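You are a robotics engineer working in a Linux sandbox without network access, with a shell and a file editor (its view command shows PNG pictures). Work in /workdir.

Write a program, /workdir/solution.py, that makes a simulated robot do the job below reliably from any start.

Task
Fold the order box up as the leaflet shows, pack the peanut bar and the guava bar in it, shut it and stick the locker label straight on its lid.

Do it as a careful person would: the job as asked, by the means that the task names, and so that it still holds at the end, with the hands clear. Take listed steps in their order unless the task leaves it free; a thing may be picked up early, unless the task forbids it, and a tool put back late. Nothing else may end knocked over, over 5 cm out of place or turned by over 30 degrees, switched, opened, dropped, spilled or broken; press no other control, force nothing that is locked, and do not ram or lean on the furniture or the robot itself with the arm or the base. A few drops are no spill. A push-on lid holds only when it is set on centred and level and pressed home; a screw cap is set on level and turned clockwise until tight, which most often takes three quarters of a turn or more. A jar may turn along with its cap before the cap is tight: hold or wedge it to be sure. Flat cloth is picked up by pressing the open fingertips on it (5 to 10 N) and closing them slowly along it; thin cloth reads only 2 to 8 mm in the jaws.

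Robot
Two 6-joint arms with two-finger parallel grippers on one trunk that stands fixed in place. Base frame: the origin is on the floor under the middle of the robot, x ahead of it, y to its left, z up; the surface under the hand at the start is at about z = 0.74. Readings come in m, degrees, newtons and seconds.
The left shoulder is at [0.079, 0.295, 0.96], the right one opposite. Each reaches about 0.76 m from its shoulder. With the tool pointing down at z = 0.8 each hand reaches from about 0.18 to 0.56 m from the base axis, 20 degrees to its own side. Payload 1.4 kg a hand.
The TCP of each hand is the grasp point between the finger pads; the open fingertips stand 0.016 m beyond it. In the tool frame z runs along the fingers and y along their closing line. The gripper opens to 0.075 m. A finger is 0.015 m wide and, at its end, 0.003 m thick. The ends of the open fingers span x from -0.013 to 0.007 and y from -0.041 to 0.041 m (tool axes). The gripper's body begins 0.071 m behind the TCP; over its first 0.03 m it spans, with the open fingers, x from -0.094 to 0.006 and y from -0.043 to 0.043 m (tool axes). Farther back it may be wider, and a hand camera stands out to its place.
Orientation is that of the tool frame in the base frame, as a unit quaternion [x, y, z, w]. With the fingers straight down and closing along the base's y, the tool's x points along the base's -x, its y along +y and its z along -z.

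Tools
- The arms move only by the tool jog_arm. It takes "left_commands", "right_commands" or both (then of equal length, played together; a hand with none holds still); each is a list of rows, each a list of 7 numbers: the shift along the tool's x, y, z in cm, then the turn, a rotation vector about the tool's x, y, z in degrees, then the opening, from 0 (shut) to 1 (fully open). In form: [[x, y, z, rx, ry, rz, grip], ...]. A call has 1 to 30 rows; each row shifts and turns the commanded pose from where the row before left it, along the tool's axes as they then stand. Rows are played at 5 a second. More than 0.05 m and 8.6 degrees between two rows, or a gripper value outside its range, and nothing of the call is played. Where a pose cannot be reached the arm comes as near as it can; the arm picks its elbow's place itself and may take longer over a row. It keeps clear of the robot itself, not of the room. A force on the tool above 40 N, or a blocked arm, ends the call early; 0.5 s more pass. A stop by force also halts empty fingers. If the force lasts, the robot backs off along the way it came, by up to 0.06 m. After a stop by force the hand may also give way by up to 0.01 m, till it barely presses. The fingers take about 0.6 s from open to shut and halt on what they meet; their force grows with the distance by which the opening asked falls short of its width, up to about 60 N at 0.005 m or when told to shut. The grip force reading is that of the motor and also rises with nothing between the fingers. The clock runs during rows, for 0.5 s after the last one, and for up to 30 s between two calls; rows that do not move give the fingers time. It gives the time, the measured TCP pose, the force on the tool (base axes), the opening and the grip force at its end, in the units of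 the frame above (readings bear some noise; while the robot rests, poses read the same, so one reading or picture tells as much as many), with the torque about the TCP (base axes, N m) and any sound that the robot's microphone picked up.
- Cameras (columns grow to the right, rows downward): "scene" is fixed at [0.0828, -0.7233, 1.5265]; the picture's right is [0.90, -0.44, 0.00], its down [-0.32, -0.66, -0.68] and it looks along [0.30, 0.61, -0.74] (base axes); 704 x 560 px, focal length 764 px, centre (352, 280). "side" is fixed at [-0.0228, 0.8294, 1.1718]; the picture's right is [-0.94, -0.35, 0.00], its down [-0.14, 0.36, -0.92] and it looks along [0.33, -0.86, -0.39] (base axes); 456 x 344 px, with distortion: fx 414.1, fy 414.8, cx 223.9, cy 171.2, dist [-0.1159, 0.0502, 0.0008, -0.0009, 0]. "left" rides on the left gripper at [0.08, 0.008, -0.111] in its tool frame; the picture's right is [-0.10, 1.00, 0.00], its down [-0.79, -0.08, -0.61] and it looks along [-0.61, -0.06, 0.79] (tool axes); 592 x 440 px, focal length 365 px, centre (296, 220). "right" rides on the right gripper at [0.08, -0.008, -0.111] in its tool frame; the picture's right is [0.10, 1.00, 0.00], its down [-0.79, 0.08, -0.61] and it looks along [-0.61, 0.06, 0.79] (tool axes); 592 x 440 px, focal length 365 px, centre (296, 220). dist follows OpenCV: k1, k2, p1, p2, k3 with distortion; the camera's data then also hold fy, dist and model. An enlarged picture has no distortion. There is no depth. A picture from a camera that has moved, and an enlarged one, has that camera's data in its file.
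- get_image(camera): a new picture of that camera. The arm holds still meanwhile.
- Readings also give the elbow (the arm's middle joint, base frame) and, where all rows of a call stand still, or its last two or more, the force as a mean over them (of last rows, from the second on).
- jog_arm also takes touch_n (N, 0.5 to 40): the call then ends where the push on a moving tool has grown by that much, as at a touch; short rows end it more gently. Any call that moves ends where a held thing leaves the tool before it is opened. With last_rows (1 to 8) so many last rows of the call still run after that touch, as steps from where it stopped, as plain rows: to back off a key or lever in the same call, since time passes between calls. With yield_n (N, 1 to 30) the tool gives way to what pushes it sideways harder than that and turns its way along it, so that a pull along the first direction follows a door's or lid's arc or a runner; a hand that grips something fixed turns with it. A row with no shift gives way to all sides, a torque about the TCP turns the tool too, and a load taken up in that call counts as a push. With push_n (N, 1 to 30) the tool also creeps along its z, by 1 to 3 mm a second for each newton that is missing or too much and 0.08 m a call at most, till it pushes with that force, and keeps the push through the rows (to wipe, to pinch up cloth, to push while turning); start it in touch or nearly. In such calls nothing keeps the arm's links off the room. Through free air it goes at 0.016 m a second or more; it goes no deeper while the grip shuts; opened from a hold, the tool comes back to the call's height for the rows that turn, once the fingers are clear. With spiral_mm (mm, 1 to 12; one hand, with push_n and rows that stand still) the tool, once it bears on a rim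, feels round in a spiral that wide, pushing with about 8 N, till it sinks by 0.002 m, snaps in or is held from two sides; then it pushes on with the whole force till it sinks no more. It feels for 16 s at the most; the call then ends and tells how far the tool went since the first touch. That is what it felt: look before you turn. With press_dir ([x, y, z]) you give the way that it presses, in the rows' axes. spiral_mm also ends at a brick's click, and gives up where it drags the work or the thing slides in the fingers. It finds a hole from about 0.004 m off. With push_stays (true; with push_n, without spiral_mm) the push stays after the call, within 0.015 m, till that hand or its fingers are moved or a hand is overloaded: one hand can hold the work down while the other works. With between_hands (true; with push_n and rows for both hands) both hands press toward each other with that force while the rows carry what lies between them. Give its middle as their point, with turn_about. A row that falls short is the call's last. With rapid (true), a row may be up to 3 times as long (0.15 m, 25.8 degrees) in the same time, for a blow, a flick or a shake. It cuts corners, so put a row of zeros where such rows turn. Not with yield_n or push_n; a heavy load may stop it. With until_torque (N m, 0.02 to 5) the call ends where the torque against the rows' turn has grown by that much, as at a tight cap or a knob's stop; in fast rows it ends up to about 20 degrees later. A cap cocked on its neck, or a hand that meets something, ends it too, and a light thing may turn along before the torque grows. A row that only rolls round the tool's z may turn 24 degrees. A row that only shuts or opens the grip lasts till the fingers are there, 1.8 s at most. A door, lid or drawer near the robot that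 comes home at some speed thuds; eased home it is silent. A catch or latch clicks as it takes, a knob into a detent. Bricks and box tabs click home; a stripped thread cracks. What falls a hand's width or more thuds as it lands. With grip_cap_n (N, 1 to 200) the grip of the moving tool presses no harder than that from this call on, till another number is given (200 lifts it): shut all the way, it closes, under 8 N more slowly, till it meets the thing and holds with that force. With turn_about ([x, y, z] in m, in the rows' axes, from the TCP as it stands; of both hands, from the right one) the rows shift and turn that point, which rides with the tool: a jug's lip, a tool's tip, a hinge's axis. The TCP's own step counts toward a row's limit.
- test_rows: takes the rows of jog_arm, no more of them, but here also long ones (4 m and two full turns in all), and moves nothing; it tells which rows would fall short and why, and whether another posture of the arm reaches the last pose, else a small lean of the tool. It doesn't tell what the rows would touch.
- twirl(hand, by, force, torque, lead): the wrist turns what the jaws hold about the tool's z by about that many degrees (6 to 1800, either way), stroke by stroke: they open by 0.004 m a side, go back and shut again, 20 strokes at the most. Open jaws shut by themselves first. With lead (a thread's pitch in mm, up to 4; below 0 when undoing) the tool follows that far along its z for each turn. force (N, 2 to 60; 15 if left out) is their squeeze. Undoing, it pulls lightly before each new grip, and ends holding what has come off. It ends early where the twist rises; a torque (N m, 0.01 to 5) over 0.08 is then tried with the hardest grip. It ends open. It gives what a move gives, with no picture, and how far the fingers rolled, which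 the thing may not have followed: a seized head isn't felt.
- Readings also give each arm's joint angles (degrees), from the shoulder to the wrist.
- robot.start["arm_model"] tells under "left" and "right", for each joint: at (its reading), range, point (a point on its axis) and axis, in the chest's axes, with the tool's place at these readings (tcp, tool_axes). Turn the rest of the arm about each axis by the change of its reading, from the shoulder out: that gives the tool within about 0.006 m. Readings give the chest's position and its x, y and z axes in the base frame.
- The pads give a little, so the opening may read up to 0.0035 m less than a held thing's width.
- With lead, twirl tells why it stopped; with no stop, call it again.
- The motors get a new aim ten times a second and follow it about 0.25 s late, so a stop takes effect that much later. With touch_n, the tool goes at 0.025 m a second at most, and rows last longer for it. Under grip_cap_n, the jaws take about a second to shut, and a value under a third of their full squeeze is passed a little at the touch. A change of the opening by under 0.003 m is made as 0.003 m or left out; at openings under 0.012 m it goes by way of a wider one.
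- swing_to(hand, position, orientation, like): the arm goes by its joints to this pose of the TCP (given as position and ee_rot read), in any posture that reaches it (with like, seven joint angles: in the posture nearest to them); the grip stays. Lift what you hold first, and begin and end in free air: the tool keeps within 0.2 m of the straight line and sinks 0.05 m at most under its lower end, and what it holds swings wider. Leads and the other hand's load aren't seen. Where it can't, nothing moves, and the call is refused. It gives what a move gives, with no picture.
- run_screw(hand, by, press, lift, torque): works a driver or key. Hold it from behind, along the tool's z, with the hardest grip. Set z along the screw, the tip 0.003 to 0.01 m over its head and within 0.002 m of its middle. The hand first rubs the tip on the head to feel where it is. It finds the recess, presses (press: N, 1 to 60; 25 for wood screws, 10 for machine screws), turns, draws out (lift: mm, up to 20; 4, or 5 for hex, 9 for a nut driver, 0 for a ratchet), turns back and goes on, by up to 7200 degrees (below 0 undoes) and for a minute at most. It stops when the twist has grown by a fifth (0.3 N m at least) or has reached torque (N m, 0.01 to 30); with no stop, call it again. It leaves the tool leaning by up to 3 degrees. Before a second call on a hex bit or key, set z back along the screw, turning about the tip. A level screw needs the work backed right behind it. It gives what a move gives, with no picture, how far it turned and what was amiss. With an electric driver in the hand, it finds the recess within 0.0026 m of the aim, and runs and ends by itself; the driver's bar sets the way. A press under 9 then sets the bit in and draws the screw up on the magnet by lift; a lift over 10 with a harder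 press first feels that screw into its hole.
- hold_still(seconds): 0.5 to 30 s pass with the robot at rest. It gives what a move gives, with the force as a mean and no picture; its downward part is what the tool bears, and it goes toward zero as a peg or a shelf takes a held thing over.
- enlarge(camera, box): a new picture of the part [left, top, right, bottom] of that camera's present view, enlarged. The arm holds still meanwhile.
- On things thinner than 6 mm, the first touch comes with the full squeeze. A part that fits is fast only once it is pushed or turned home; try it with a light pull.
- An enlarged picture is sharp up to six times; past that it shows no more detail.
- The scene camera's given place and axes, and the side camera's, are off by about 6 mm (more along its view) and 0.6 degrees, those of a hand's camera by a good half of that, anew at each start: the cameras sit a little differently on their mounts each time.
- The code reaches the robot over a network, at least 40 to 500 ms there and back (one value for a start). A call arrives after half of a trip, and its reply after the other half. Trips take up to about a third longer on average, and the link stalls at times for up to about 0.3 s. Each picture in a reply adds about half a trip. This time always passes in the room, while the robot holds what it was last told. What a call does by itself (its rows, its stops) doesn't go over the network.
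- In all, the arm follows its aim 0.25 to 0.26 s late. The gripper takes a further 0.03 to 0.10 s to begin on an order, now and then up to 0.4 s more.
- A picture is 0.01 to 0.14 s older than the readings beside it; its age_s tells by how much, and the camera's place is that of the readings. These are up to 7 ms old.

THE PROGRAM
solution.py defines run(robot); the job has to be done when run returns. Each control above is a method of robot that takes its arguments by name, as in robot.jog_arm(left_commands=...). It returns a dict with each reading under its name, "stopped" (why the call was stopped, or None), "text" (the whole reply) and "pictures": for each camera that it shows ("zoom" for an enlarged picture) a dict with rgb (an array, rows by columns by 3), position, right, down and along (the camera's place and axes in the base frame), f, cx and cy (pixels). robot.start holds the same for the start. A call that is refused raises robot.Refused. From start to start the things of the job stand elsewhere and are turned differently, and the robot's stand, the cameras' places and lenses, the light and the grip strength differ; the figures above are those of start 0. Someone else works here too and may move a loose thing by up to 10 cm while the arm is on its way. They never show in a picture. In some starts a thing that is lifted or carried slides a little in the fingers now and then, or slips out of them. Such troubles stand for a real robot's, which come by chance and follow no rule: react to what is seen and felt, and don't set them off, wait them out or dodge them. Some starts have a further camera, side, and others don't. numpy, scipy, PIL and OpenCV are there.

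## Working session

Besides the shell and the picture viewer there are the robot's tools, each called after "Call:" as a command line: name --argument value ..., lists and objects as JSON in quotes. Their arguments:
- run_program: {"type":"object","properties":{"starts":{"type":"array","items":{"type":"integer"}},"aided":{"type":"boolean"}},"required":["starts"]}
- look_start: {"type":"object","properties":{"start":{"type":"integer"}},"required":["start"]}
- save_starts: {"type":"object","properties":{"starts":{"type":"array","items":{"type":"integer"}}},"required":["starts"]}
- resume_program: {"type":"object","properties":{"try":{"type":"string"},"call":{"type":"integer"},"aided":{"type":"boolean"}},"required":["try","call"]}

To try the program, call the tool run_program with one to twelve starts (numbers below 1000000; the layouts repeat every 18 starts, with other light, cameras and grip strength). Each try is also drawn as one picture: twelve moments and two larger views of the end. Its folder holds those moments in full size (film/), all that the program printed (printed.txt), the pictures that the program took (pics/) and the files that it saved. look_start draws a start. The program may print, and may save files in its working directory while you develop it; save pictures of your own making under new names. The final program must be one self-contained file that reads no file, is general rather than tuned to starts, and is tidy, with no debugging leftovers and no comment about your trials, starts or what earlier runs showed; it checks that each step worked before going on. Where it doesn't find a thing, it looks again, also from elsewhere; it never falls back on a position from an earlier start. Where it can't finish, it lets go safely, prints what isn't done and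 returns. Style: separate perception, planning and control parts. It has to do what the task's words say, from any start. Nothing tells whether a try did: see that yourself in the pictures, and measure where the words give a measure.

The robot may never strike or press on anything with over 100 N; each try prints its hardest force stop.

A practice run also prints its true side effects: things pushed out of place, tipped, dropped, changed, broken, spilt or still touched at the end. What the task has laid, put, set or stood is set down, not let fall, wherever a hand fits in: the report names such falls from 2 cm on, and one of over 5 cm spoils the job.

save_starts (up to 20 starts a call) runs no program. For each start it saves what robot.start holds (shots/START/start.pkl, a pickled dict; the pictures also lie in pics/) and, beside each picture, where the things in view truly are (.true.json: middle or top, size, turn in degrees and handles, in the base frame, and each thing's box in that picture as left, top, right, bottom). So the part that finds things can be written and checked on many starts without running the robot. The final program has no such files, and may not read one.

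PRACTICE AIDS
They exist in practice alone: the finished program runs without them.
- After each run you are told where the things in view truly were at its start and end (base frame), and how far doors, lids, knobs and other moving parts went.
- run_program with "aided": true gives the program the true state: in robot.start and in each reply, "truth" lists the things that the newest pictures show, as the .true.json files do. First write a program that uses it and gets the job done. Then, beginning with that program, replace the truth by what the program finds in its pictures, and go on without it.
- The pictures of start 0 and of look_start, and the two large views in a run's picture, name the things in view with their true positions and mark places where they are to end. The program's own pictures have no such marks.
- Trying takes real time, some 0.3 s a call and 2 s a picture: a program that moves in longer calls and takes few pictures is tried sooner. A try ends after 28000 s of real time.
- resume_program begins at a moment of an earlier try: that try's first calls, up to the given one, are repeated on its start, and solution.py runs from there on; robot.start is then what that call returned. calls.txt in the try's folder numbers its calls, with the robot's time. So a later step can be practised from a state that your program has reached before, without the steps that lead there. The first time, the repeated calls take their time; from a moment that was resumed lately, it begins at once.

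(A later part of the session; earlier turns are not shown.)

```bash
cd /workdir && cat src/f3_places.py && sed -n 1,75p src/f2_moves.py && cat src/f0_poses.py
```

```text
RIM = EDGES[EDGES[:, 6] > 0][::4, :3]  # points round the flat blank
NEAR_RIM = RIM[RIM[:, 0] < 0.115]  # those that stay low once the lid is up
BLANK_MIDDLE = pose(p=(0.05, 0.0, 0.0))


def lying(x, y, yaw=0.0, height=CARD / 2):
    return pose(rot(Z, yaw), (x, y, TABLE + height))


def rim_gaps(block, boxes, rim=RIM):
    return block.gaps((apply(np.array(boxes), rim), 0.0)).min(axis=-1)


def blank_costs(world, boxes, berth):
    """How near the flat blank comes, in each of these poses, to what stands on the table for good."""
    blocks = [block for name, block in world.blocks().items() if name not in BARS] + [SHELF]
    return sum(crowding(rim_gaps(block, boxes), berth) for block in blocks)


def work_place(world):
    """Where both hands can get at the box from all sides. While the lid lies back, it needs room before the leaflet."""
    xs, ys = np.arange(0.352, 0.39, 0.004), np.arange(0.03, 0.108, 0.005)
    boxes = np.array([lying(x, y) for x, y in product(xs, ys)])
    is_open, blocks = world.angles["back"] < 60, world.blocks()
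    costs = ((((0.374 if is_open else 0.386, 0.03) - boxes[:, :2, 3]) / (0.02, 0.05)) ** 2).sum(axis=1)
    costs += 14 * crowding(rim_gaps(blocks["feeder"], boxes, NEAR_RIM), 0.1)
    if is_open and "leaflet" in blocks:
        costs += crowding(rim_gaps(blocks["leaflet"], boxes), 0.04) + 300 * np.maximum(0, -rim_gaps(blocks["leaflet"], boxes))
    return boxes[costs.argmin()]


def first_place_costs(world, boxes):
    """How ill each pose of the flat blank suits the first fold, for which a finger needs table before its front edge."""
    boxes, goal = np.array(boxes), work_place(world)
    front = apply(boxes, np.array([[-0.1153, -0.06, 0], [-0.1153, 0.06, 0]]))[..., 0]
    yaws = np.array([yaw_of(box) for box in boxes])
    return ((((boxes - goal)[:, :2, 3] / [0.07, 0.05]) ** 2).sum(axis=1) + (yaws / 16) ** 2 + 4 * blank_costs(world, boxes, 0.015)
            + 6 * crowding(front.mean(axis=1) - world.table_edge, 0.042) + 60 * crowding(front.max(axis=1) - SHELF_FRONT, 0.075))


def first_places(world):
    """The poses of the flat blank that promise most for the first fold, the best first."""
    boxes = [lying(*place) for place in product(np.arange(0.3, 0.47, 0.008), np.arange(-0.03, 0.16, 0.03), range(-24, 25, 8))]
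    return [boxes[i] for i in np.argsort(first_place_costs(world, boxes))[:60]]


def blank_course(world, goal):
    """Poses through which the flat blank slides to the goal."""
    start, goal = world.box @ BLANK_MIDDLE, goal @ BLANK_MIDDLE
    distance, angle = gap(start, goal)
    shares, courses = np.linspace(0, 1, int(max(distance / 0.02, angle / 8)) + 2)[1:], []
    for detour in product(np.arange(-0.06, 0.07, 0.02), repeat=2):
        course = [shifted(blend(start, goal, s), sin(180 * s) * np.r_[detour, 0]) @ inv(BLANK_MIDDLE) for s in shares]
        courses.append((blank_costs(world, course, 0.02).sum() + 10 * np.hypot(*detour), course))
    return min(courses, key=lambda entry: entry[0])[1]


def slides(world, course, side):
    """Ways for one hand to press on its own end of the flat blank and to take it through these poses."""
    moves, press, boxes = [], 6.0, np.array([world.box] + course)
    spots = [(u, s * v) for s in (1, -1) for u, v in ((0, 185), (0, 122), (35, 185), (-35, 185), (-86, 60), (-85, 115), (85, 115), (170, 55), (250, 30))]
    for spot, heading, lean in product(spots, (-40, 0, 40), product((0, -20, -35), (0, 20))):
        points = apply(boxes, np.array([*spot, 1.5]) * MM)
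        aside = (SIGN[side] * (points - (boxes @ BLANK_MIDDLE)[:, :3, 3])[:, 1]).min()
        if aside > 0.07 and points[:, 0].min() > world.table_edge + 0.03:
            tips = standing(hand(heading, (lean[0], SIGN[side] * lean[1])), points)
            steps = [Step(shifted(tips[0], 0.04 * Z)), Step(shifted(tips[0], 0.005 * Z)), Step(tips[0], push=-press * Z, pace=0.003)]
            steps += [Step(tip, push=press * (0.38 * unit(way) - Z)) for tip, way in zip(tips[1:], np.diff(points, axis=0))]
            steps += [steps[-1], Step(tips[-1], push=-press * Z), Step(tips[-1]), Step(shifted(tips[-1], 0.04 * Z))]
            moves.append(Move(side, steps, (np.hypot(*lean) / 45) ** 2 + (heading / 120) ** 2 + 0.1 / aside, (spot, heading, lean)))
    return moves


def box_returns(world, goal):
    """Ways to pinch the front wall, once that is up, and to take the box to the goal."""
    hinge, angle, moves = Hinge(world, "front"), world.angles["front"], []
    for side, flip, slant, along in product(SIDES, (1, -1), (-20, 0, 20, 40), (38, -38)):
        tip = pose(astride(hinge, angle, flip, SIGN[side] * slant), hinge.point(along, 38, angle))
        boxes = [blend(world.box, goal, share) for share in span(0, 1, 0.3)]
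        steps = [Step(drawn_back(tip, 0.05), 0.034), Step(tip, 0.034, exact=True), Step(tip, squeeze=25.0)]
        steps += [Step(box @ inv(world.box) @ tip, box=box) for box in boxes]
        last = steps[-1]
        steps += [replace(last, exact=True), replace(last, opening=0.034, squeeze=FULL_GRIP), Step(drawn_back(last.tip, 0.05), 0.034, box=goal)]
        moves.append(Move(side, steps, (slant / 50) ** 2, (flip, slant, along)))
    return moves


def box_places(world):
    """Poses round the work place in which the box stands clear of all else."""
    work, rim = work_place(world), apply(inv(world.box), world.corners())
    boxes = [slid(work, way) for way in product((-20, 0, 20), (-30, 0, 30), (-12, 0, 12)) if any(way)]
    room = np.min([rim_gaps(block, boxes, rim) for block in world.blocks().values()], axis=0)
    return [work] + [box for box, free in zip(boxes, room) if free > 0.015 and box[0, 3] > world.table_edge + 0.075]


def cost_at(planner, box, moves, touched, holds=None):
    """How hard the best of these moves would be with the box in another pose, and how far that is from its work place."""
    world, by = copy(planner.world), box @ inv(planner.world.box)
    world.box, (distance, angle) = box, gap(box, work_place(world))
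    moves = [replace(move, steps=moved(move.steps, by)) for move in moves]
    return Planner(world, planner.arms).least_cost(moves, touched, holds and holds(world)) + (distance / 0.04) ** 2 + (angle / 15) ** 2


def needed_room(world, course):
    """Points of the table that the box passes on its course and that the fingers need round it afterward."""
    work = work_place(world)
    boxes = course + [blend(course[-1], work, s) for s in (0.5, 1.0)]
    margins = grid(np.linspace(-0.07, 0.09, 6), np.linspace(-0.26, 0.26, 15), 0.0).reshape(-1, 3)
    return np.vstack([apply(np.array(boxes), RIM).reshape(-1, 3), apply(work, margins)])


def bar_room(bar, points):
    return Block(bar, BAR / 2).gaps((points, 0.0)).min()


def bar_rests(world, name, points):
    """Free places for a bar on its own side of the box, clear of these points; each comes with its cost, the cheapest first."""
    bar, others = world.bars[name], [block for other, block in world.blocks().items() if other != name]
    outline, goals = grid(np.linspace(-0.06, 0.05, 6), np.linspace(-0.04, 0.04, 4), 0.0).reshape(-1, 3), []
    farthest = max(0.52, *(abs(place[1, 3]) for place in world.bars.values()))
    for x, y in product(np.arange(max(0.32, world.table_edge + 0.07), 0.63, 0.03), np.arange(0.24, farthest, 0.025)):
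        goal = lying(x, np.sign(bar[1, 3]) * y, 0, BAR[2] / 2)
        room = min([bar_room(goal, points)] + [rim_gaps(block, [goal], outline)[0] - block.berth for block in others])
        if room > 0.012:
            goals.append((crowding(room, 0.04) + 4 * gap(goal, bar)[0] + 3 * np.hypot(x - 0.44, y - 0.33), goal))
    return sorted(goals, key=lambda entry: entry[0])
BAR_BALLS = np.vstack([chain_of_balls((-34, y, 0, 10), (34, y, 0, 10), 4) for y in (-17, 17)])


def bar_grips(bar, hand_leans):
    """Ways to take a bar by its long sides: the tip pose in the bar's frame, and the steps up to the lift."""
    for side, turn, lean in product(SIDES, (0, 180), hand_leans):
        held = standing(hand(0, lean), np.array([-0.005, 0, -0.009 if lean[1] else -0.004]), 0.06)
        grasp = bar @ pose(rot(Z, turn)) @ held
        yield side, lean, held, [Step(drawn_back(grasp, 0.075), WIDEST), Step(drawn_back(grasp, 0.025), WIDEST, exact=True),
                                 Step(grasp, WIDEST, pace=0.005), Step(grasp, BAR[1], squeeze=GENTLE_GRIP),
                                 Step(shifted(grasp, 0.015 * Z), check=True)]


def bar_packs(world, bar, across):
    """Ways to lay a bar from front to back in the tray, this many mm left of its middle. The hand
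    leans toward the robot there, so that it clears the lid."""
    moves = []
    for side, lean, held, steps in bar_grips(bar, [(-30, 0), (-36, 0)]):
        def laid(back, height, opening=0.0, inward=0.0, **more):
            place = np.array([back, across - np.sign(across) * inward, height + 10]) * MM
            return Step(world.box @ pose(p=place) @ held, opening, **more)

        steps = steps + [laid(-2, 80, inward=10), laid(-2, 66, inward=5, exact=True), laid(0, 8), laid(9, 4, pace=0.004),
                         laid(9, 0, push=-3 * Z, pace=0.003), laid(9, 0), laid(9, 0, 0.06, squeeze=FULL_GRIP),
                         laid(2, 25, 0.06), laid(-6, 80, 0.06, 10)]
        moves.append(Move(side, steps, (lean[0] / 60) ** 2, lean))
    return moves


def bar_shifts(bar, goals):
    """Ways to put a bar down elsewhere on the table; each goal comes with its cost."""
    moves = []
    for side, lean, held, steps in bar_grips(bar, list(product((-45, -30, -15, 0, 15, 25), (0, -12, 12)))):
        for cost, goal in goals:
            laid = goal @ held
            ending = [Step(shifted(laid, 0.015 * Z)), Step(laid, push=-3 * Z, pace=0.004), Step(laid),
                      Step(laid, WIDEST, squeeze=FULL_GRIP), Step(shifted(laid, 0.05 * Z), WIDEST)]
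            moves.append(Move(side, steps + ending, cost + (lean[0] / 40) ** 2 + (lean[1] / 8) ** 2, (lean, *goal[:2, 3])))
    return moves


# A wing's angle, and the left hand's heading and lean as it sweeps it there, under the tuck flap
WING_SWEEP = [(0, -70, 0, 60), (55, -70, -10, 62), (110, -72, -22, 68), (165, -78, -26, 77)]


def wing_folds(world, side, goal):
    name, mirror = side + " wing", SIGN[side]
    course, moves = there_and_back(world.angles[name], goal, 22), []
    states = [{name: angle, "lid": world.angles["lid"] + effort * np.interp(angle, [45, 120, 160], [12, 0, -4])} for angle, effort, _ in course]
    frames = [world.frames(**state)[name] for state in states]
    for turn, upright in product((0, -20, 20), (0, 9, 18)):
        steps = []
        for (angle, effort, is_goal), state, frame in zip(course, states, frames):
            heading, ahead, out = looked_up(WING_SWEEP, angle)
            out -= np.interp(angle, [55, 120], [upright, 0])
            tip = pose(world.box[:3, :3] @ hand(mirror * (heading + turn), (ahead, mirror * out)), apply(frame, [0.155, mirror * 0.117, 0]))
            steps.append(Step(against(frame, name, tip, -frame[:3, 2])[0], 0.0, 2.8 * effort * frame[:3, 2], state,
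                              dwell=is_goal * SETTING, tracked=effort == 1))
        first, last = (shifted(steps[i].tip, -0.015 * frames[i][:3, 2]) for i in (0, -1))
        clear = 0.04 * mirror * world.box[:3, 1] + 0.02 * Z
        steps = [Step(shifted(first, clear)), Step(first, exact=True)] + steps
        steps += [Step(tip, angles=steps[-1].angles) for tip in (last, shifted(last, clear))]
        moves.append(Move(side, steps, abs(turn) / 20 + upright / 5, (turn, upright)))
    return moves


def tuck_folds(world, goal):
    """Ways to pinch the tuck flap of the upright lid and bend it forward; the upper finger alone then presses
    it on. All the while the hand pushes down along the lid, so that the box and the lid's own crease stay as they are."""
    leaning = {"lid": -3.0}
    upright, hinge, moves, start = Hinge(world, "tuck"), Hinge(world, "tuck", **leaning), [], world.angles["tuck"]
    for side, flip, slant, along in product(SIDES, (1, -1), (15, 30, 45), (0, 20, 40)):
        finger = OuterFinger(hinge, 53.4, -SIGN[side] * along, flip, -SIGN[side] * slant)

        def pressing(angle, force, **more):
DOWN = np.diag([-1.0, 1.0, -1.0])


def hand(heading, lean=(0.0, 0.0)):
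    """A hand's orientation: its body lies toward the heading from its fingers, and its wrist
    leans by so many degrees toward x and y."""
    return rotvec(np.radians([-lean[1], lean[0], 0.0])) @ rot(Z, heading) @ DOWN


def leans(*sizes, count=8):
    return [size * np.array([cos(a), sin(a)]) for size in sizes for a in np.arange(count if size else 1) * 360 / count]


def standing(R, point, opening=0.0):
    """The tip pose above a point at which the lowest corner of the fingers is at its height."""
    return pose(R, point + Z * (max(-0.006 * R[2, 0], 0.006 * R[2, 0]) + (opening / 2 + 0.003) * abs(R[2, 1])))
```

```bash
cd /workdir && cat exp/e66.py && cat tmp/gy.py && cat exp/e64.py && cat bd.sh tr.sh build.sh
```

```text
def main(job):
    job.attempt(*job.stages()[0]); V.stage=0; w,h=job.world,job.hands; b=h.body; R=np.random.default_rng(V.key)
    def ways(bar):
        m=bar_shifts(bar,[(0,bar)]); return [replace(x,cost=x.cost+3*(x.note[0]!=(-30,0))) for x in m]
    for name,plan in (('peanut bar',((50.3,50),(50.0,30),(50.6,30),(49.7,20))),('guava bar',((49.7,40),(50.0,30),(50.3,30)))):
        try:
            for _ in range(3):
                move,w.bars[name]=job.reach_for(name,w.bars[name],ways,[name]); taking,laying=sections(move); side=move.side; a=h.arms[side]
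                h.lead(side,taking[:3]); job.eyes.view(side)
                if np.linalg.norm((truething(name)-w.bars[name])[:2,3])<.009: break
                h.lead(side,taking[1::-1]); w.bars[name]=job.eyes.locate(name,w.bars[name])
        except Failure as e: log('X skip',name,e); continue
        dead=False
        for ask,n in plan:
            o=[]
            for i in range(n):
                h.lead(side,[Step(shifted(taking[2].tip@pose(rot(Z,R.uniform(-1,1)),(0,R.uniform(-.003,.003),0)),R.uniform(-.001,.004)*Z),.064)])
                b._move_fingers(side,.0535,1); p=a.opening*1e3; b._move_fingers(side,.058,1); c=a.command; t=V.t; b._move_fingers(side,ask*MM,2); st=c is not a.command
                o.append('%.1f:%.1f/%.1f%s(%.1f)'%(p,a.opening*1e3,a.grip,'!'*st,V.t-t))
                if a.grip<.5: dead=True; break
            log('X',name[0],move.note[0][0],ask,' '.join(o))
            if dead: break
        b._move_fingers(side,.075,2); h.lead(side,taking[1::-1])
import re,glob,sys,numpy as np
for d in sorted(glob.glob(f'runs/{sys.argv[1]}_*')):
    print(d)
    for l in open(d+'/log.txt'):
        if 'EXC' in l or ' X skip' in l: print(l[:300])
        if ' X ' not in l or 'skip' in l: continue
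        n,lean,ask,*T=l.split(' X ')[1].split(); P=np.array([[float(x) for x in re.findall(r'[\d.]+',t)] for t in T]); ok=P[P[:,2]>=.5]
        print('  ',n,lean,ask,'n',len(T),'!',sum('!' in t for t in T),'pre>=%.1f'%P[:,0].min(),*(['o %.1f..%.1f'%(ok[:,1].min(),ok[:,1].max()),'F %.1f %.1f %.1f'%tuple(np.percentile(ok[:,2],[0,50,100])),'tmax',ok[:,3].max()] if len(ok) else []),'DENT '+T[-1] if P[-1,2]<.5 else '')
def main(job):
    job.attempt(*job.stages()[0]); V.stage=0; w,h=job.world,job.hands; b=h.body
    ways=lambda bar: bar_shifts(bar,[(0,bar)]); side='left'; a=h.arms[side]; sg=[1]
    def g(ops,cap=None,dx=0.):
        rows=[]; here=a.reading
        for o in ops:
            sg[0]*=-1 if dx else 1; rows.append([dx*sg[0]]+[0.]*5+[o/75]); a.command=a.command@pose(p=(dx*sg[0]/100,0,0))
        t=V.t; r=b.call('jog_arm',**{side+'_commands':rows},**({'grip_cap_n':cap} if cap else {})); a.aimed_opening=ops[-1]/1000
        if r['stopped']: a.command=here
        return '%.1f/%.1f%s'%(a.opening*1e3,a.grip,'!'*bool(r['stopped']))+'(%.1f)'%(r['t']-t)
    for nm,kw in (('get_image',dict(camera='left')),('enlarge',dict(camera='left',box=[100,100,300,250])),('test_rows',dict(right_commands=[[0.]*6+[1.]]))):
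        log('K',nm,list(getattr(ROBOT,nm)(**kw).keys()))
    for name in ('guava bar','peanut bar'):
        try:
            for _ in range(3):
                move,w.bars[name]=job.reach_for(name,w.bars[name],ways,[name]); taking,laying=sections(move); side=move.side; a=h.arms[side]
                h.lead(side,taking[:3]); job.eyes.view(side)
                if np.linalg.norm((truething(name)-w.bars[name])[:2,3])<.009: break
                h.lead(side,taking[1::-1]); w.bars[name]=job.eyes.locate(name,w.bars[name])
        except Failure as e: log('X skip',name,e); continue
        W=52.
        def nap(r):
            time.sleep(1.0); return r
        M=dict(A=lambda:(g([W+6]),g([W-2.4]*2)),B=lambda:(g([W+6]),nap(g([W-2.4],dx=.1))),C=lambda:(g([W+6]),g([W-2.4]*6,dx=.1)),
               D=lambda:(g([W+6]),g([W+.8]),g([W-2.4]*2)),E=lambda:(g([W+6]),g([*np.linspace(W+5,W-2.4,10)]+[W-2.4]*4,dx=.1)),
               G=lambda:(g([W+6],8),g([W-2.4]*2)),J=lambda:(g([W+6]),g([W-2.4]+[W-1.2]*5,dx=.1)),K=lambda:(g([75]),nap(g([W-2.4],dx=.1))))
        for k in range(12):
            o=[]
            for tag in 'KBCDEJAG'[:8 if k>5 else 6]:
                r=M[tag]()[-1]; b.call('hold_still',seconds=.5); r+='>%.1f/%.1f'%(a.opening*1e3,a.grip); r+='>'+g([a.aimed_opening*1e3]*2,dx=.05).split('(')[0]; o.append(tag+r)
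                if a.grip<.5: W-=3.5; o.append('W%.1f'%W)
                g([W+10]*2)
                if tag=='G': g([W+10],200)
                if '!' in r: h.lead(side,[Step(taking[2].tip,a.aimed_opening)])
            log('X',name[0],' '.join(o))
            if W<40: break
        g([75]*2); h.lead(side,taking[1::-1])
#!/bin/bash
# dev build: bd.sh "OVERRIDE=True; RESUME=[('085_4',3,5),...]" [extra.py]   (run, from stage, stop stage)
cd /workdir; echo "$1" > tmp/cfg.py; ./build.sh src/*.py dev/*.py tmp/cfg.py $2
python3 - <<P
exec(open('tmp/cfg.py').read())
for r in globals().get('RESUME',[]):
    d='runs/'+r[0].replace('_','_start'); print(d[5:],r[1],[l.split()[0] for l in open(d+'/log.txt') if f'== {r[1]} ' in l])
P
./bd.sh "TRIES=3; TRACE={4:'lbe back',5:'lfe front',12:'lo lt li',13:'ro rt ri',16:'tuck lid',17:'lw lid',18:'rw lid',19:'lid tuck'}; $1"
#!/bin/bash
# usage: build.sh file1 file2 ...  -> solution.py
cd /workdir; for f in "$@"; do cat $f; echo; echo; done > solution.py; python3 -m py_compile solution.py
```

```bash
cd /workdir && python3 tmp/gy.py 115 | cut -c1-170; grep -n "BARS\b\|BAR =\|GENTLE_GRIP\|PADS_GIVE" src/*.py | cut -c1-200 | head -20; python3 sm.py 112 0 3 142 | cut -c1-260
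```

```text
runs/115_start110
   p 0 50.3 n 40 ! 16 pre>=52.9 o 49.7..50.8 F 3.2 6.4 8.0 tmax 1.9 DENT 53.7:50.2/0.1!(1.7)
   g -30 49.7 n 29 ! 16 pre>=52.9 o 49.1..50.2 F 3.0 4.9 7.2 tmax 1.7 DENT 53.2:49.7/0.0!(1.3)
runs/115_start116
   p -30 50.3 n 33 ! 14 pre>=53.0 o 45.2..50.7 F 2.9 6.3 24.9 tmax 2.1 DENT 53.0:49.9/0.1(1.5)
   g -30 49.7 n 40 ! 17 pre>=53.0 o 49.1..50.3 F 2.8 4.4 6.5 tmax 2.0 
   g -30 50.0 n 30 ! 18 pre>=53.0 o 48.8..50.3 F 2.9 5.2 10.0 tmax 2.0 
   g -30 50.3 n 25 ! 10 pre>=53.4 o 49.5..51.1 F 2.4 5.2 6.3 tmax 1.9 DENT 53.4:50.7/0.1(1.5)
runs/115_start126
   p -30 50.3 n 50 ! 34 pre>=53.1 o 49.2..50.8 F 3.6 7.7 12.5 tmax 2.0 
   p -30 50.0 n 8 ! 3 pre>=53.5 o 49.8..50.5 F 4.6 5.3 8.2 tmax 1.8 DENT 53.5:50.2/0.1!(1.3)
   g -30 49.7 n 40 ! 27 pre>=53.1 o 48.8..50.2 F 3.6 6.5 8.9 tmax 1.8 
   g -30 50.0 n 18 ! 9 pre>=53.1 o 48.5..50.5 F 3.1 5.4 11.2 tmax 1.8 DENT 53.5:49.8/0.2!(1.3)
runs/115_start128
   p 0 50.3 n 50 ! 19 pre>=53.1 o 49.8..50.8 F 2.7 6.5 8.4 tmax 1.8 
   p 0 50.0 n 5 ! 2 pre>=53.5 o 49.8..50.5 F 3.9 4.3 7.1 tmax 1.6 DENT 53.5:50.0/0.0!(1.2)
   g -30 49.7 n 40 ! 18 pre>=53.1 o 49.1..50.3 F 3.2 4.5 6.5 tmax 1.7 
   g -30 50.0 n 30 ! 18 pre>=53.3 o 49.3..50.5 F 2.9 5.1 6.4 tmax 1.7 
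   g -30 50.3 n 10 ! 8 pre>=53.1 o 49.4..50.5 F 2.8 5.4 5.9 tmax 1.7 DENT 53.6:50.8/0.0!(1.7)
runs/115_start131
   p -30 50.3 n 22 ! 13 pre>=52.9 o 49.7..50.6 F 2.8 6.5 7.2 tmax 1.5 DENT 53.8:50.6/0.1!(1.1)
   g 0 49.7 n 40 ! 25 pre>=52.9 o 49.0..50.4 F 3.0 5.1 6.6 tmax 1.7 
   g 0 50.0 n 30 ! 19 pre>=53.1 o 49.0..50.4 F 2.6 4.8 7.1 tmax 1.9 
   g 0 50.3 n 10 ! 3 pre>=53.4 o 49.2..49.9 F 4.5 5.0 5.6 tmax 1.5 DENT 53.4:50.6/0.0(1.9)
src/a_geom.py:134:FULL_GRIP, GENTLE_GRIP = 200.0, 5.0
src/c0_world.py:5:BARS = ("peanut bar", "guava bar")
src/c0_world.py:6:BAR = np.array([0.085, 0.052, 0.017])
src/f2_moves.py:10:                                 Step(grasp, WIDEST, pace=0.005), Step(grasp, BAR[1], squeeze=GENTLE_GRIP),
src/f3_places.py:16:    blocks = [block for name, block in world.blocks().items() if name not in BARS] + [SHELF]
src/g0_body.py:6:PADS_GIVE = 0.0024  # under a grip of about 5 N
src/g0_body.py:190:        for less in (PADS_GIVE, PADS_GIVE + 0.0038):
src/g1_hands.py:146:        if step.squeeze == GENTLE_GRIP:
src/g2_eyes.py:112:        for name in BARS:
src/g2_eyes.py:145:        if name in BARS and near is not None and found is not None and found[:3, 0] @ near[:3, 0] < 0:
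src/h_job.py:16:ACROSS = dict(zip(BARS, (-32, 32)))  # mm from the tray's middle to where each bar is laid
src/h_job.py:48:                *(("packing the " + bar, partial(self.pack, bar), partial(self.is_packed, bar)) for bar in BARS),
src/h_job.py:169:            in_the_way = [name for name in BARS if bar_room(world.bars[name], points) < 0.008]
src/h_job.py:170:            awkward = [name for name in BARS if strokes < 3 and not self.can_pack(name, world.bars[name])]
src/h_job.py:308:        world.angles, world.bars = TRAY, {later: world.bars[later] for later in BARS[BARS.index(name) + 1:]}
S142: [0]; spot scene peanut bar None; edge 0.184 leaflet 610,24,9.0; box 270,21,26.1; cal 0.97 3.4,-1.9,-1.5,-0.2,-1.1 10.9,2.1,-1.1,0.3,-0.7 G 3.6,1.3,0.1; spot scene peanut bar None; edge 0.174 leaflet 600,24,12.0; [1]; #65 bar_shifts L c1.3; spot left pean
```

```bash
cd /workdir && cat src/d_plan.py
```

```text
# ==============================================================================================
# PLANNING: the room that arms and things take up, and the choice among ways to make a move
# ==============================================================================================

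def chain_of_balls(a, b, count):
    return np.linspace(a, b, count) / 1000


FINGER_BALLS = np.vstack([chain_of_balls((3, 1.5, 12, 3), (0, 3, -10, 6), 3),
                          chain_of_balls((-3, 1.5, 12, 3), (-17, 3, -11, 6), 3),
                          chain_of_balls((-2, 5, -22, 8), (-7, 12, -52, 13), 3),
                          chain_of_balls((-22, 5, -23, 8), (-42, 10, -52, 13), 3),
                          chain_of_balls((-25, 12, -54, 13), (-58, 12, -60, 13), 2),
                          chain_of_balls((2, 19, -69, 10), (-87, 19, -66, 13), 2)])
HAND_BALLS = np.vstack([chain_of_balls((x, -30, -77, 17), (x, 30, -77, 17), 3) for x in (-80, -44, -9)]
                       + [chain_of_balls((-44, 0, -105, 32), (-44, 0, -180, 32), 4),
                          chain_of_balls((-80, 0, -100, 15), (-80, 0, -100, 15), 1),
                          chain_of_balls((0, 0, -122, 9), (65, 0, -122, 9), 5)])
CAMERA_BALL = np.array([0.088, 0.009, -0.122, 0.019])
LINK_BALLS = {3: np.vstack([chain_of_balls((74, 0, 58, 34), (74, 0, 76, 34), 2),
                            chain_of_balls((7, 0, 0, 50), (52, 0, 70, 32), 3)]),
              2: chain_of_balls((58, 0, 59, 36), (247, 0, 64, 46), 6),
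              1: chain_of_balls((0, 0, 140, 45), (-10, 0, 305, 80), 4)}
FINGERS = 2 * len(FINGER_BALLS)  # the first balls of an arm cover its fingers,
FINGER_ENDS = 12  # and the first of those the fingers' ends
HAND = FINGERS + len(HAND_BALLS) + 1


def arm_balls(chain, q, opening):
    """The middles and radii of balls that cover an arm, for any number of postures."""
    frames = chain.frames(q)
    mirror = np.tile([[1, 1, 1, 1], [1, -1, 1, 1]], (len(FINGER_BALLS), 1))
    hand = np.vstack([np.repeat(FINGER_BALLS, 2, axis=0) * mirror, HAND_BALLS, CAMERA_BALL * [1, SIGN[chain.side], 1, 1]])
    spread = np.zeros((HAND, 3))
    spread[:FINGERS, 1] = mirror[:, 1] / 2
    middles = [apply(frames[-1] @ TIP_TO_TCP, hand[:, :3] + np.asarray(opening)[..., None, None] * spread)]
    middles += [apply(frames[link], balls[:, :3]) for link, balls in LINK_BALLS.items()]
    radii = np.concatenate([hand[:, 3]] + [balls[:, 3] for balls in LINK_BALLS.values()])
    return np.concatenate(middles, axis=-2).astype(np.float32), radii.astype(np.float32)


def ball_gaps(a, b):
    """For each posture in a, the least room between its balls and any of those in b."""
    here, there = a[0].reshape(-1, 3), b[0].reshape(-1, 3)
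    squares = (here ** 2).sum(1)[:, None] + (there ** 2).sum(1) - 2 * here @ there.T
    room = (np.sqrt(np.abs(squares)) - np.resize(b[1], len(there))).min(axis=1)
    return (room.reshape(a[0].shape[:-1]) - a[1]).min(axis=-1)


SHELF = Block(pose(p=(SHELF_FRONT - 0.12, 0.0, SHELF_TOP - 0.1)), np.array([0.12, 0.49, 0.1]), 0.03, 6.0)
SHOULDERS = {side: Block(pose(p=ARM_BASE[side] + [0.01, 0, -0.01]), np.array([0.05, 0.05, 0.06]), 0.03, 6.0)
             for side in SIDES}
ARM_BERTH = 0.035
TOO_CRAMPED = 20.0  # the cost from which on a move isn't made
STAND_ROOM, ARM_ROOM = 0.012, 0.006  # nearer to its stand or to the other arm than this, the robot cuts a move short


def panel_block(name, frame):
    outline = PANELS[name].outline
    low, high = outline.min(axis=0), outline.max(axis=0)
    if name.endswith("wing"):
        low = low + [0.015, 0, 0]
    weight = {"ear": 0.7, "tuck": 1.0, "wing": 4.0}.get(name.split()[-1], 1.5)
    return Block(frame @ pose(p=(low + high) / 2), (high - low) / 2 + [0, 0, CARD / 2], 0.012, weight)


def crowding(room, berth):
    return np.maximum(0, 1 - room / berth) ** 2


@dataclass
class Step:
    """A waypoint of the fingertips."""
    tip: np.ndarray
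    opening: float = 0.0
    push: np.ndarray = field(default_factory=lambda: np.zeros(3))  # the force that they exert there
    angles: dict = field(default_factory=dict)  # the creases that have moved by then
    pace: float = 0.008  # the way covered in one row
    exact: bool = False  # whether the arm is trimmed onto this step before it goes on
    dwell: float = 0.0  # the seconds for which it then waits, so that a crease sets
    tracked: bool = False  # whether what the load takes from this step is made up in the next
    squeeze: float = 0.0  # if given, the fingers take their opening at rest, and from then on grip no harder than this
    check: bool = False  # whether the move goes on from here only once the outcome has been checked
    box: np.ndarray = None  # where the box is by then, if it is taken along


@dataclass
class Move:
    side: str
    steps: list
    cost: float = 0.0
    note: object = None
    pinches: list = None  # the panels between the fingers of a hand that holds the box


def moved(steps, by):
    return [replace(step, tip=by @ step.tip, push=by[:3, :3] @ step.push) for step in steps]


def columns(steps):
    """The tip poses, openings and pushes of these steps."""
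    return [np.array([getattr(step, part) for step in steps]) for part in ("tip", "opening", "push")]


class Planner:
    def __init__(self, world, arms):
        self.world, self.arms = world, arms
        self.random = np.random.default_rng(0)
        self.setbacks = []  # the side and note of each move that has failed at the present stage

    def obstacles(self, step):
        world = self.world
        blocks = dict(world.blocks(), shelf=SHELF)
        if world.box is not None:
            frames = panel_frames({**world.angles, **step.angles}, world.box if step.box is None else step.box)
            blocks.update({name: panel_block(name, frame) for name, frame in frames.items()})
        return blocks

    def gaps(self, balls, step, touched):
        """The room that each posture leaves to each obstacle at a step. Fingers may meet the touched ones,
        and their ends may come close to whatever lies flat."""
        gaps = {"table": (balls[0][..., FINGER_ENDS:, 2] - balls[1][FINGER_ENDS:]).min(axis=-1) - TABLE}
        blocks = {"table": Block(np.eye(4), np.zeros(3), 0.012)}
        for name, block in self.obstacles(step).items():
            flat = block.frame[2, 3] + np.abs(block.frame[2, :3]) @ block.half < TABLE + 0.006
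            if not flat:
                blocks[name] = block
                gaps[name] = block.gaps(balls)[..., FINGER_ENDS if touched is None else FINGERS * (name in touched):].min(axis=-1)
        return gaps, blocks

    def as_read(self, side, q, pushes=None):
        """The joint angles that the robot reads in true postures, or that it is asked for to push there."""
        lead = 0.0 if pushes is None else np.einsum("...i,...ij", pushes, AS_BUILT[side].give(q))
        return q - self.arms[side].model.offsets + lead

    def own_room(self, side, q, openings, pushes=None):
        """The room between each posture and the robot's stand, as the robot itself reckons it."""
        balls = arm_balls(AS_BUILT[side], self.as_read(side, q, pushes), openings)
        return np.minimum(SHELF.gaps(balls).min(axis=-1), SHOULDERS[side].gaps(balls)[..., :HAND].min(axis=-1))

    def costs(self, side, tips, openings, pushes, steps, touched):
        """How cramped each row of tip poses is, apart from the other arm; and its joint angles."""
        chain = self.arms[side].chain
        q = chain.inverse(tips)
        margin = np.minimum(joint_margin(self.as_read(side, q)), joint_margin(self.as_read(side, q, pushes)) + 3).min(axis=1)
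        leaps = np.nan_to_num(np.abs(np.diff(q, axis=1)))[:, [not step.check for step in steps[:q.shape[1] - 1]]]
        steady = leaps.max(axis=(1, 2), initial=0) < 120
        able = np.flatnonzero((margin > 0) & steady)
        costs = np.full(len(tips), np.inf)
        if len(able):
            openings = np.broadcast_to(openings, q.shape[:2])[able]
            middles, radii = arm_balls(chain, q[able], openings)
            worst = {}
            for i, step in enumerate(steps):
                gaps, blocks = self.gaps((middles[:, min(i, middles.shape[1] - 1)], radii), step, touched)
                for name, block in blocks.items():
                    worst[name] = np.maximum(worst.get(name, 0), block.weight * crowding(gaps[name], block.berth))
            own = self.own_room(side, q[able], openings, pushes[able]).min(axis=1)
            total = sum(worst.values()) + 1.5 * crowding(margin[able], 12.0) + 6 * crowding(own, 0.025)
            costs[able] = np.where(own > STAND_ROOM, total, np.inf)
        return costs, q

    def ranked(self, moves, touched):
        """The moves that can be made, cheapest first, each with its joint angles."""
        found = []
        for side in SIDES:
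            own = [move for move in moves if move.side == side]
            if own:
                tips, openings, pushes = map(np.array, zip(*(columns(move.steps) for move in own)))
                costs, q = self.costs(side, tips, openings, pushes, own[0].steps, touched)
                costs += [self.setbacks.count((side, move.note)) for move in own]
                found += [(replace(m, cost=m.cost + c), j) for m, c, j in zip(own, costs, q) if np.isfinite(c)]
        if not found:
            raise Failure("no arm reaches there")
        return sorted(found, key=lambda entry: entry[0].cost)

    def between_arms(self, side, q, openings, other_q, other_openings, pushes=None, other_pushes=None, berth=ARM_BERTH):
        """The cost of each posture of one arm beside all the given postures of the other."""
        other = OTHER[side]
        true = ball_gaps(arm_balls(self.arms[side].chain, q, openings),
                         arm_balls(self.arms[other].chain, other_q, other_openings))
        read = ball_gaps(arm_balls(AS_BUILT[side], self.as_read(side, q), openings),
                         arm_balls(AS_BUILT[other], self.as_read(other, other_q), other_openings))
        if pushes is not None:
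            read = np.minimum(read, ball_gaps(arm_balls(AS_BUILT[side], self.as_read(side, q, pushes), openings),
                                              arm_balls(AS_BUILT[other], self.as_read(other, other_q, other_pushes), other_openings)))
        return 6 * crowding(np.minimum(true, read), berth) + 20 * (read < ARM_ROOM)

    def best(self, moves, touched, limit=TOO_CRAMPED):
        move = self.ranked(moves, touched)[0][0]
        if move.cost > limit:
            raise Failure("there is no room for the hand")
        return move

    def least_cost(self, moves, touched, holds=None):
        try:
            return (self.best_with_hold(moves, touched, holds) if holds else self.ranked(moves, touched)[0])[0].cost
        except Failure:
            return np.inf

    def best_beside(self, moves, touched, other, berth=ARM_BERTH):
        """The best move that keeps clear of the other hand's."""
        tips, spans, forces = columns(other.steps)
        other_q, best = self.arms[other.side].chain.inverse(tips), None
        for move, q in self.ranked(moves, touched)[:150]:
            if best and move.cost >= best.cost:
                break
            _, openings, pushes = columns(move.steps)
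            cost = move.cost + self.between_arms(move.side, q, openings, other_q, spans, pushes, forces, berth).max()
            if best is None or cost < best.cost:
                best = replace(move, cost=cost)
        return best

    def best_with_hold(self, moves, touched, holds):
        """The best move together with a way for the other hand to hold the box down meanwhile."""
        ranked, least, best = self.ranked(moves, touched), TOO_CRAMPED, None
        for side in sorted(SIDES, key=lambda side: side != ranked[0][0].side):
            own = [entry for entry in ranked if entry[0].side == side and entry[0].cost < least][:25]
            options = [hold for hold in holds if hold.side != side]
            if not own or not options:
                continue
            states = options[0].steps[-1:] + [step for step in own[0][0].steps if step.angles and step.box is None]
            tips, spans, pushes = columns([hold.steps[-1] for hold in options])
            costs, q = self.costs(OTHER[side], tips[:, None], spans[:, None], pushes[:, None], states, options[0].pinches)
            costs += [hold.cost for hold in options]
            for move, joints in own:
                twist = np.max([np.abs(np.cross(step.tip[:3, 3] - tips[:, :3, 3], step.push)[:, 2]) for step in move.steps], 0)
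                totals, (_, openings, forces) = move.cost + costs + (twist / (0.35 + 3 * spans)) ** 4, columns(move.steps)
                for batch in np.array_split(np.argsort(totals)[:150], 15):
                    batch = batch[totals[batch] < least]
                    if not len(batch):
                        break
                    total = totals[batch] + self.between_arms(OTHER[side], q[batch, 0], spans[batch], joints, openings, pushes[0], forces)
                    if total.min() < least:
                        least, best = total.min(), (replace(move, cost=total.min()), options[batch[total.argmin()]])
        if best is None:
            raise Failure("the box can't be held there")
        return best

    def way(self, side, goal, opening, load=None):
        """Tip poses that lead through free air from where the arm is aimed to the goal."""
        arm, other = self.arms[side], self.arms[OTHER[side]]
        ends = arm.chain.inverse(np.array([arm.aim, goal]))
        if np.isnan(ends).any():
            raise Failure("out of the arm's reach")
        s = np.linspace(0, 1, 25)[:, None]
        bends = np.hstack([6.75 * s * (1 - s) ** 2, 6.75 * s ** 2 * (1 - s)])
        straight = arm.chain.forward(ends[0] + s * (ends[1] - ends[0]))
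        length = np.linalg.norm(np.diff(straight[:, :3, 3], axis=0), axis=1).sum()
        best, reach = (np.inf, np.zeros((2, 3)), None), min(0.06, 0.01 + length / 3)
        detours = np.array([[Z * a, Z * b] for a, b in ((0, 0), (1, 1), (2, 0.3), (0.3, 2), (2, 2))]) * reach * 0.6
        for tolerated in [0.4] * 4 + [2.0] * 8:
            q = arm.chain.inverse(shifted(straight, bends @ detours))
            for detour, path in zip(detours, q):
                cost = 4 * np.linalg.norm(detour, axis=1).sum()
                if cost < best[0] and joint_margin(self.as_read(side, path[2:-2])).min() > -2:
                    cost += self._way_cost(side, path[1:-1], opening, other, load)
                    best = min(best, (cost, detour, path), key=lambda entry: entry[0])
            if best[0] - 4 * np.linalg.norm(best[1], axis=1).sum() < tolerated:
                break
            detours = best[1] + reach * self.random.normal(size=(14, 2, 3)) * 0.7
        if best[2] is None:
            raise Failure("no free way for the arm")
        return best[2], best[0]

    def _way_cost(self, side, path, opening, other, load):
        chain = self.arms[side].chain
        balls = arm_balls(chain, path, opening)
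        if load is not None:
            balls = (np.concatenate([balls[0], apply(chain.forward(path), load[:, :3])], axis=1),
                     np.concatenate([balls[1], load[:, 3]]))
        gaps, blocks = self.gaps(balls, Step(None), ())
        gaps["table"] = balls[0][..., 2].min(axis=-1) - TABLE - 0.012
        costs = sum(2 * block.weight * crowding(gaps[name], block.berth + 0.006) for name, block in blocks.items())
        costs += 10 * crowding(self.own_room(side, path, opening), 0.03)
        return (costs + self.between_arms(side, path, opening, other.true_joints, other.opening)).sum() / 2
```

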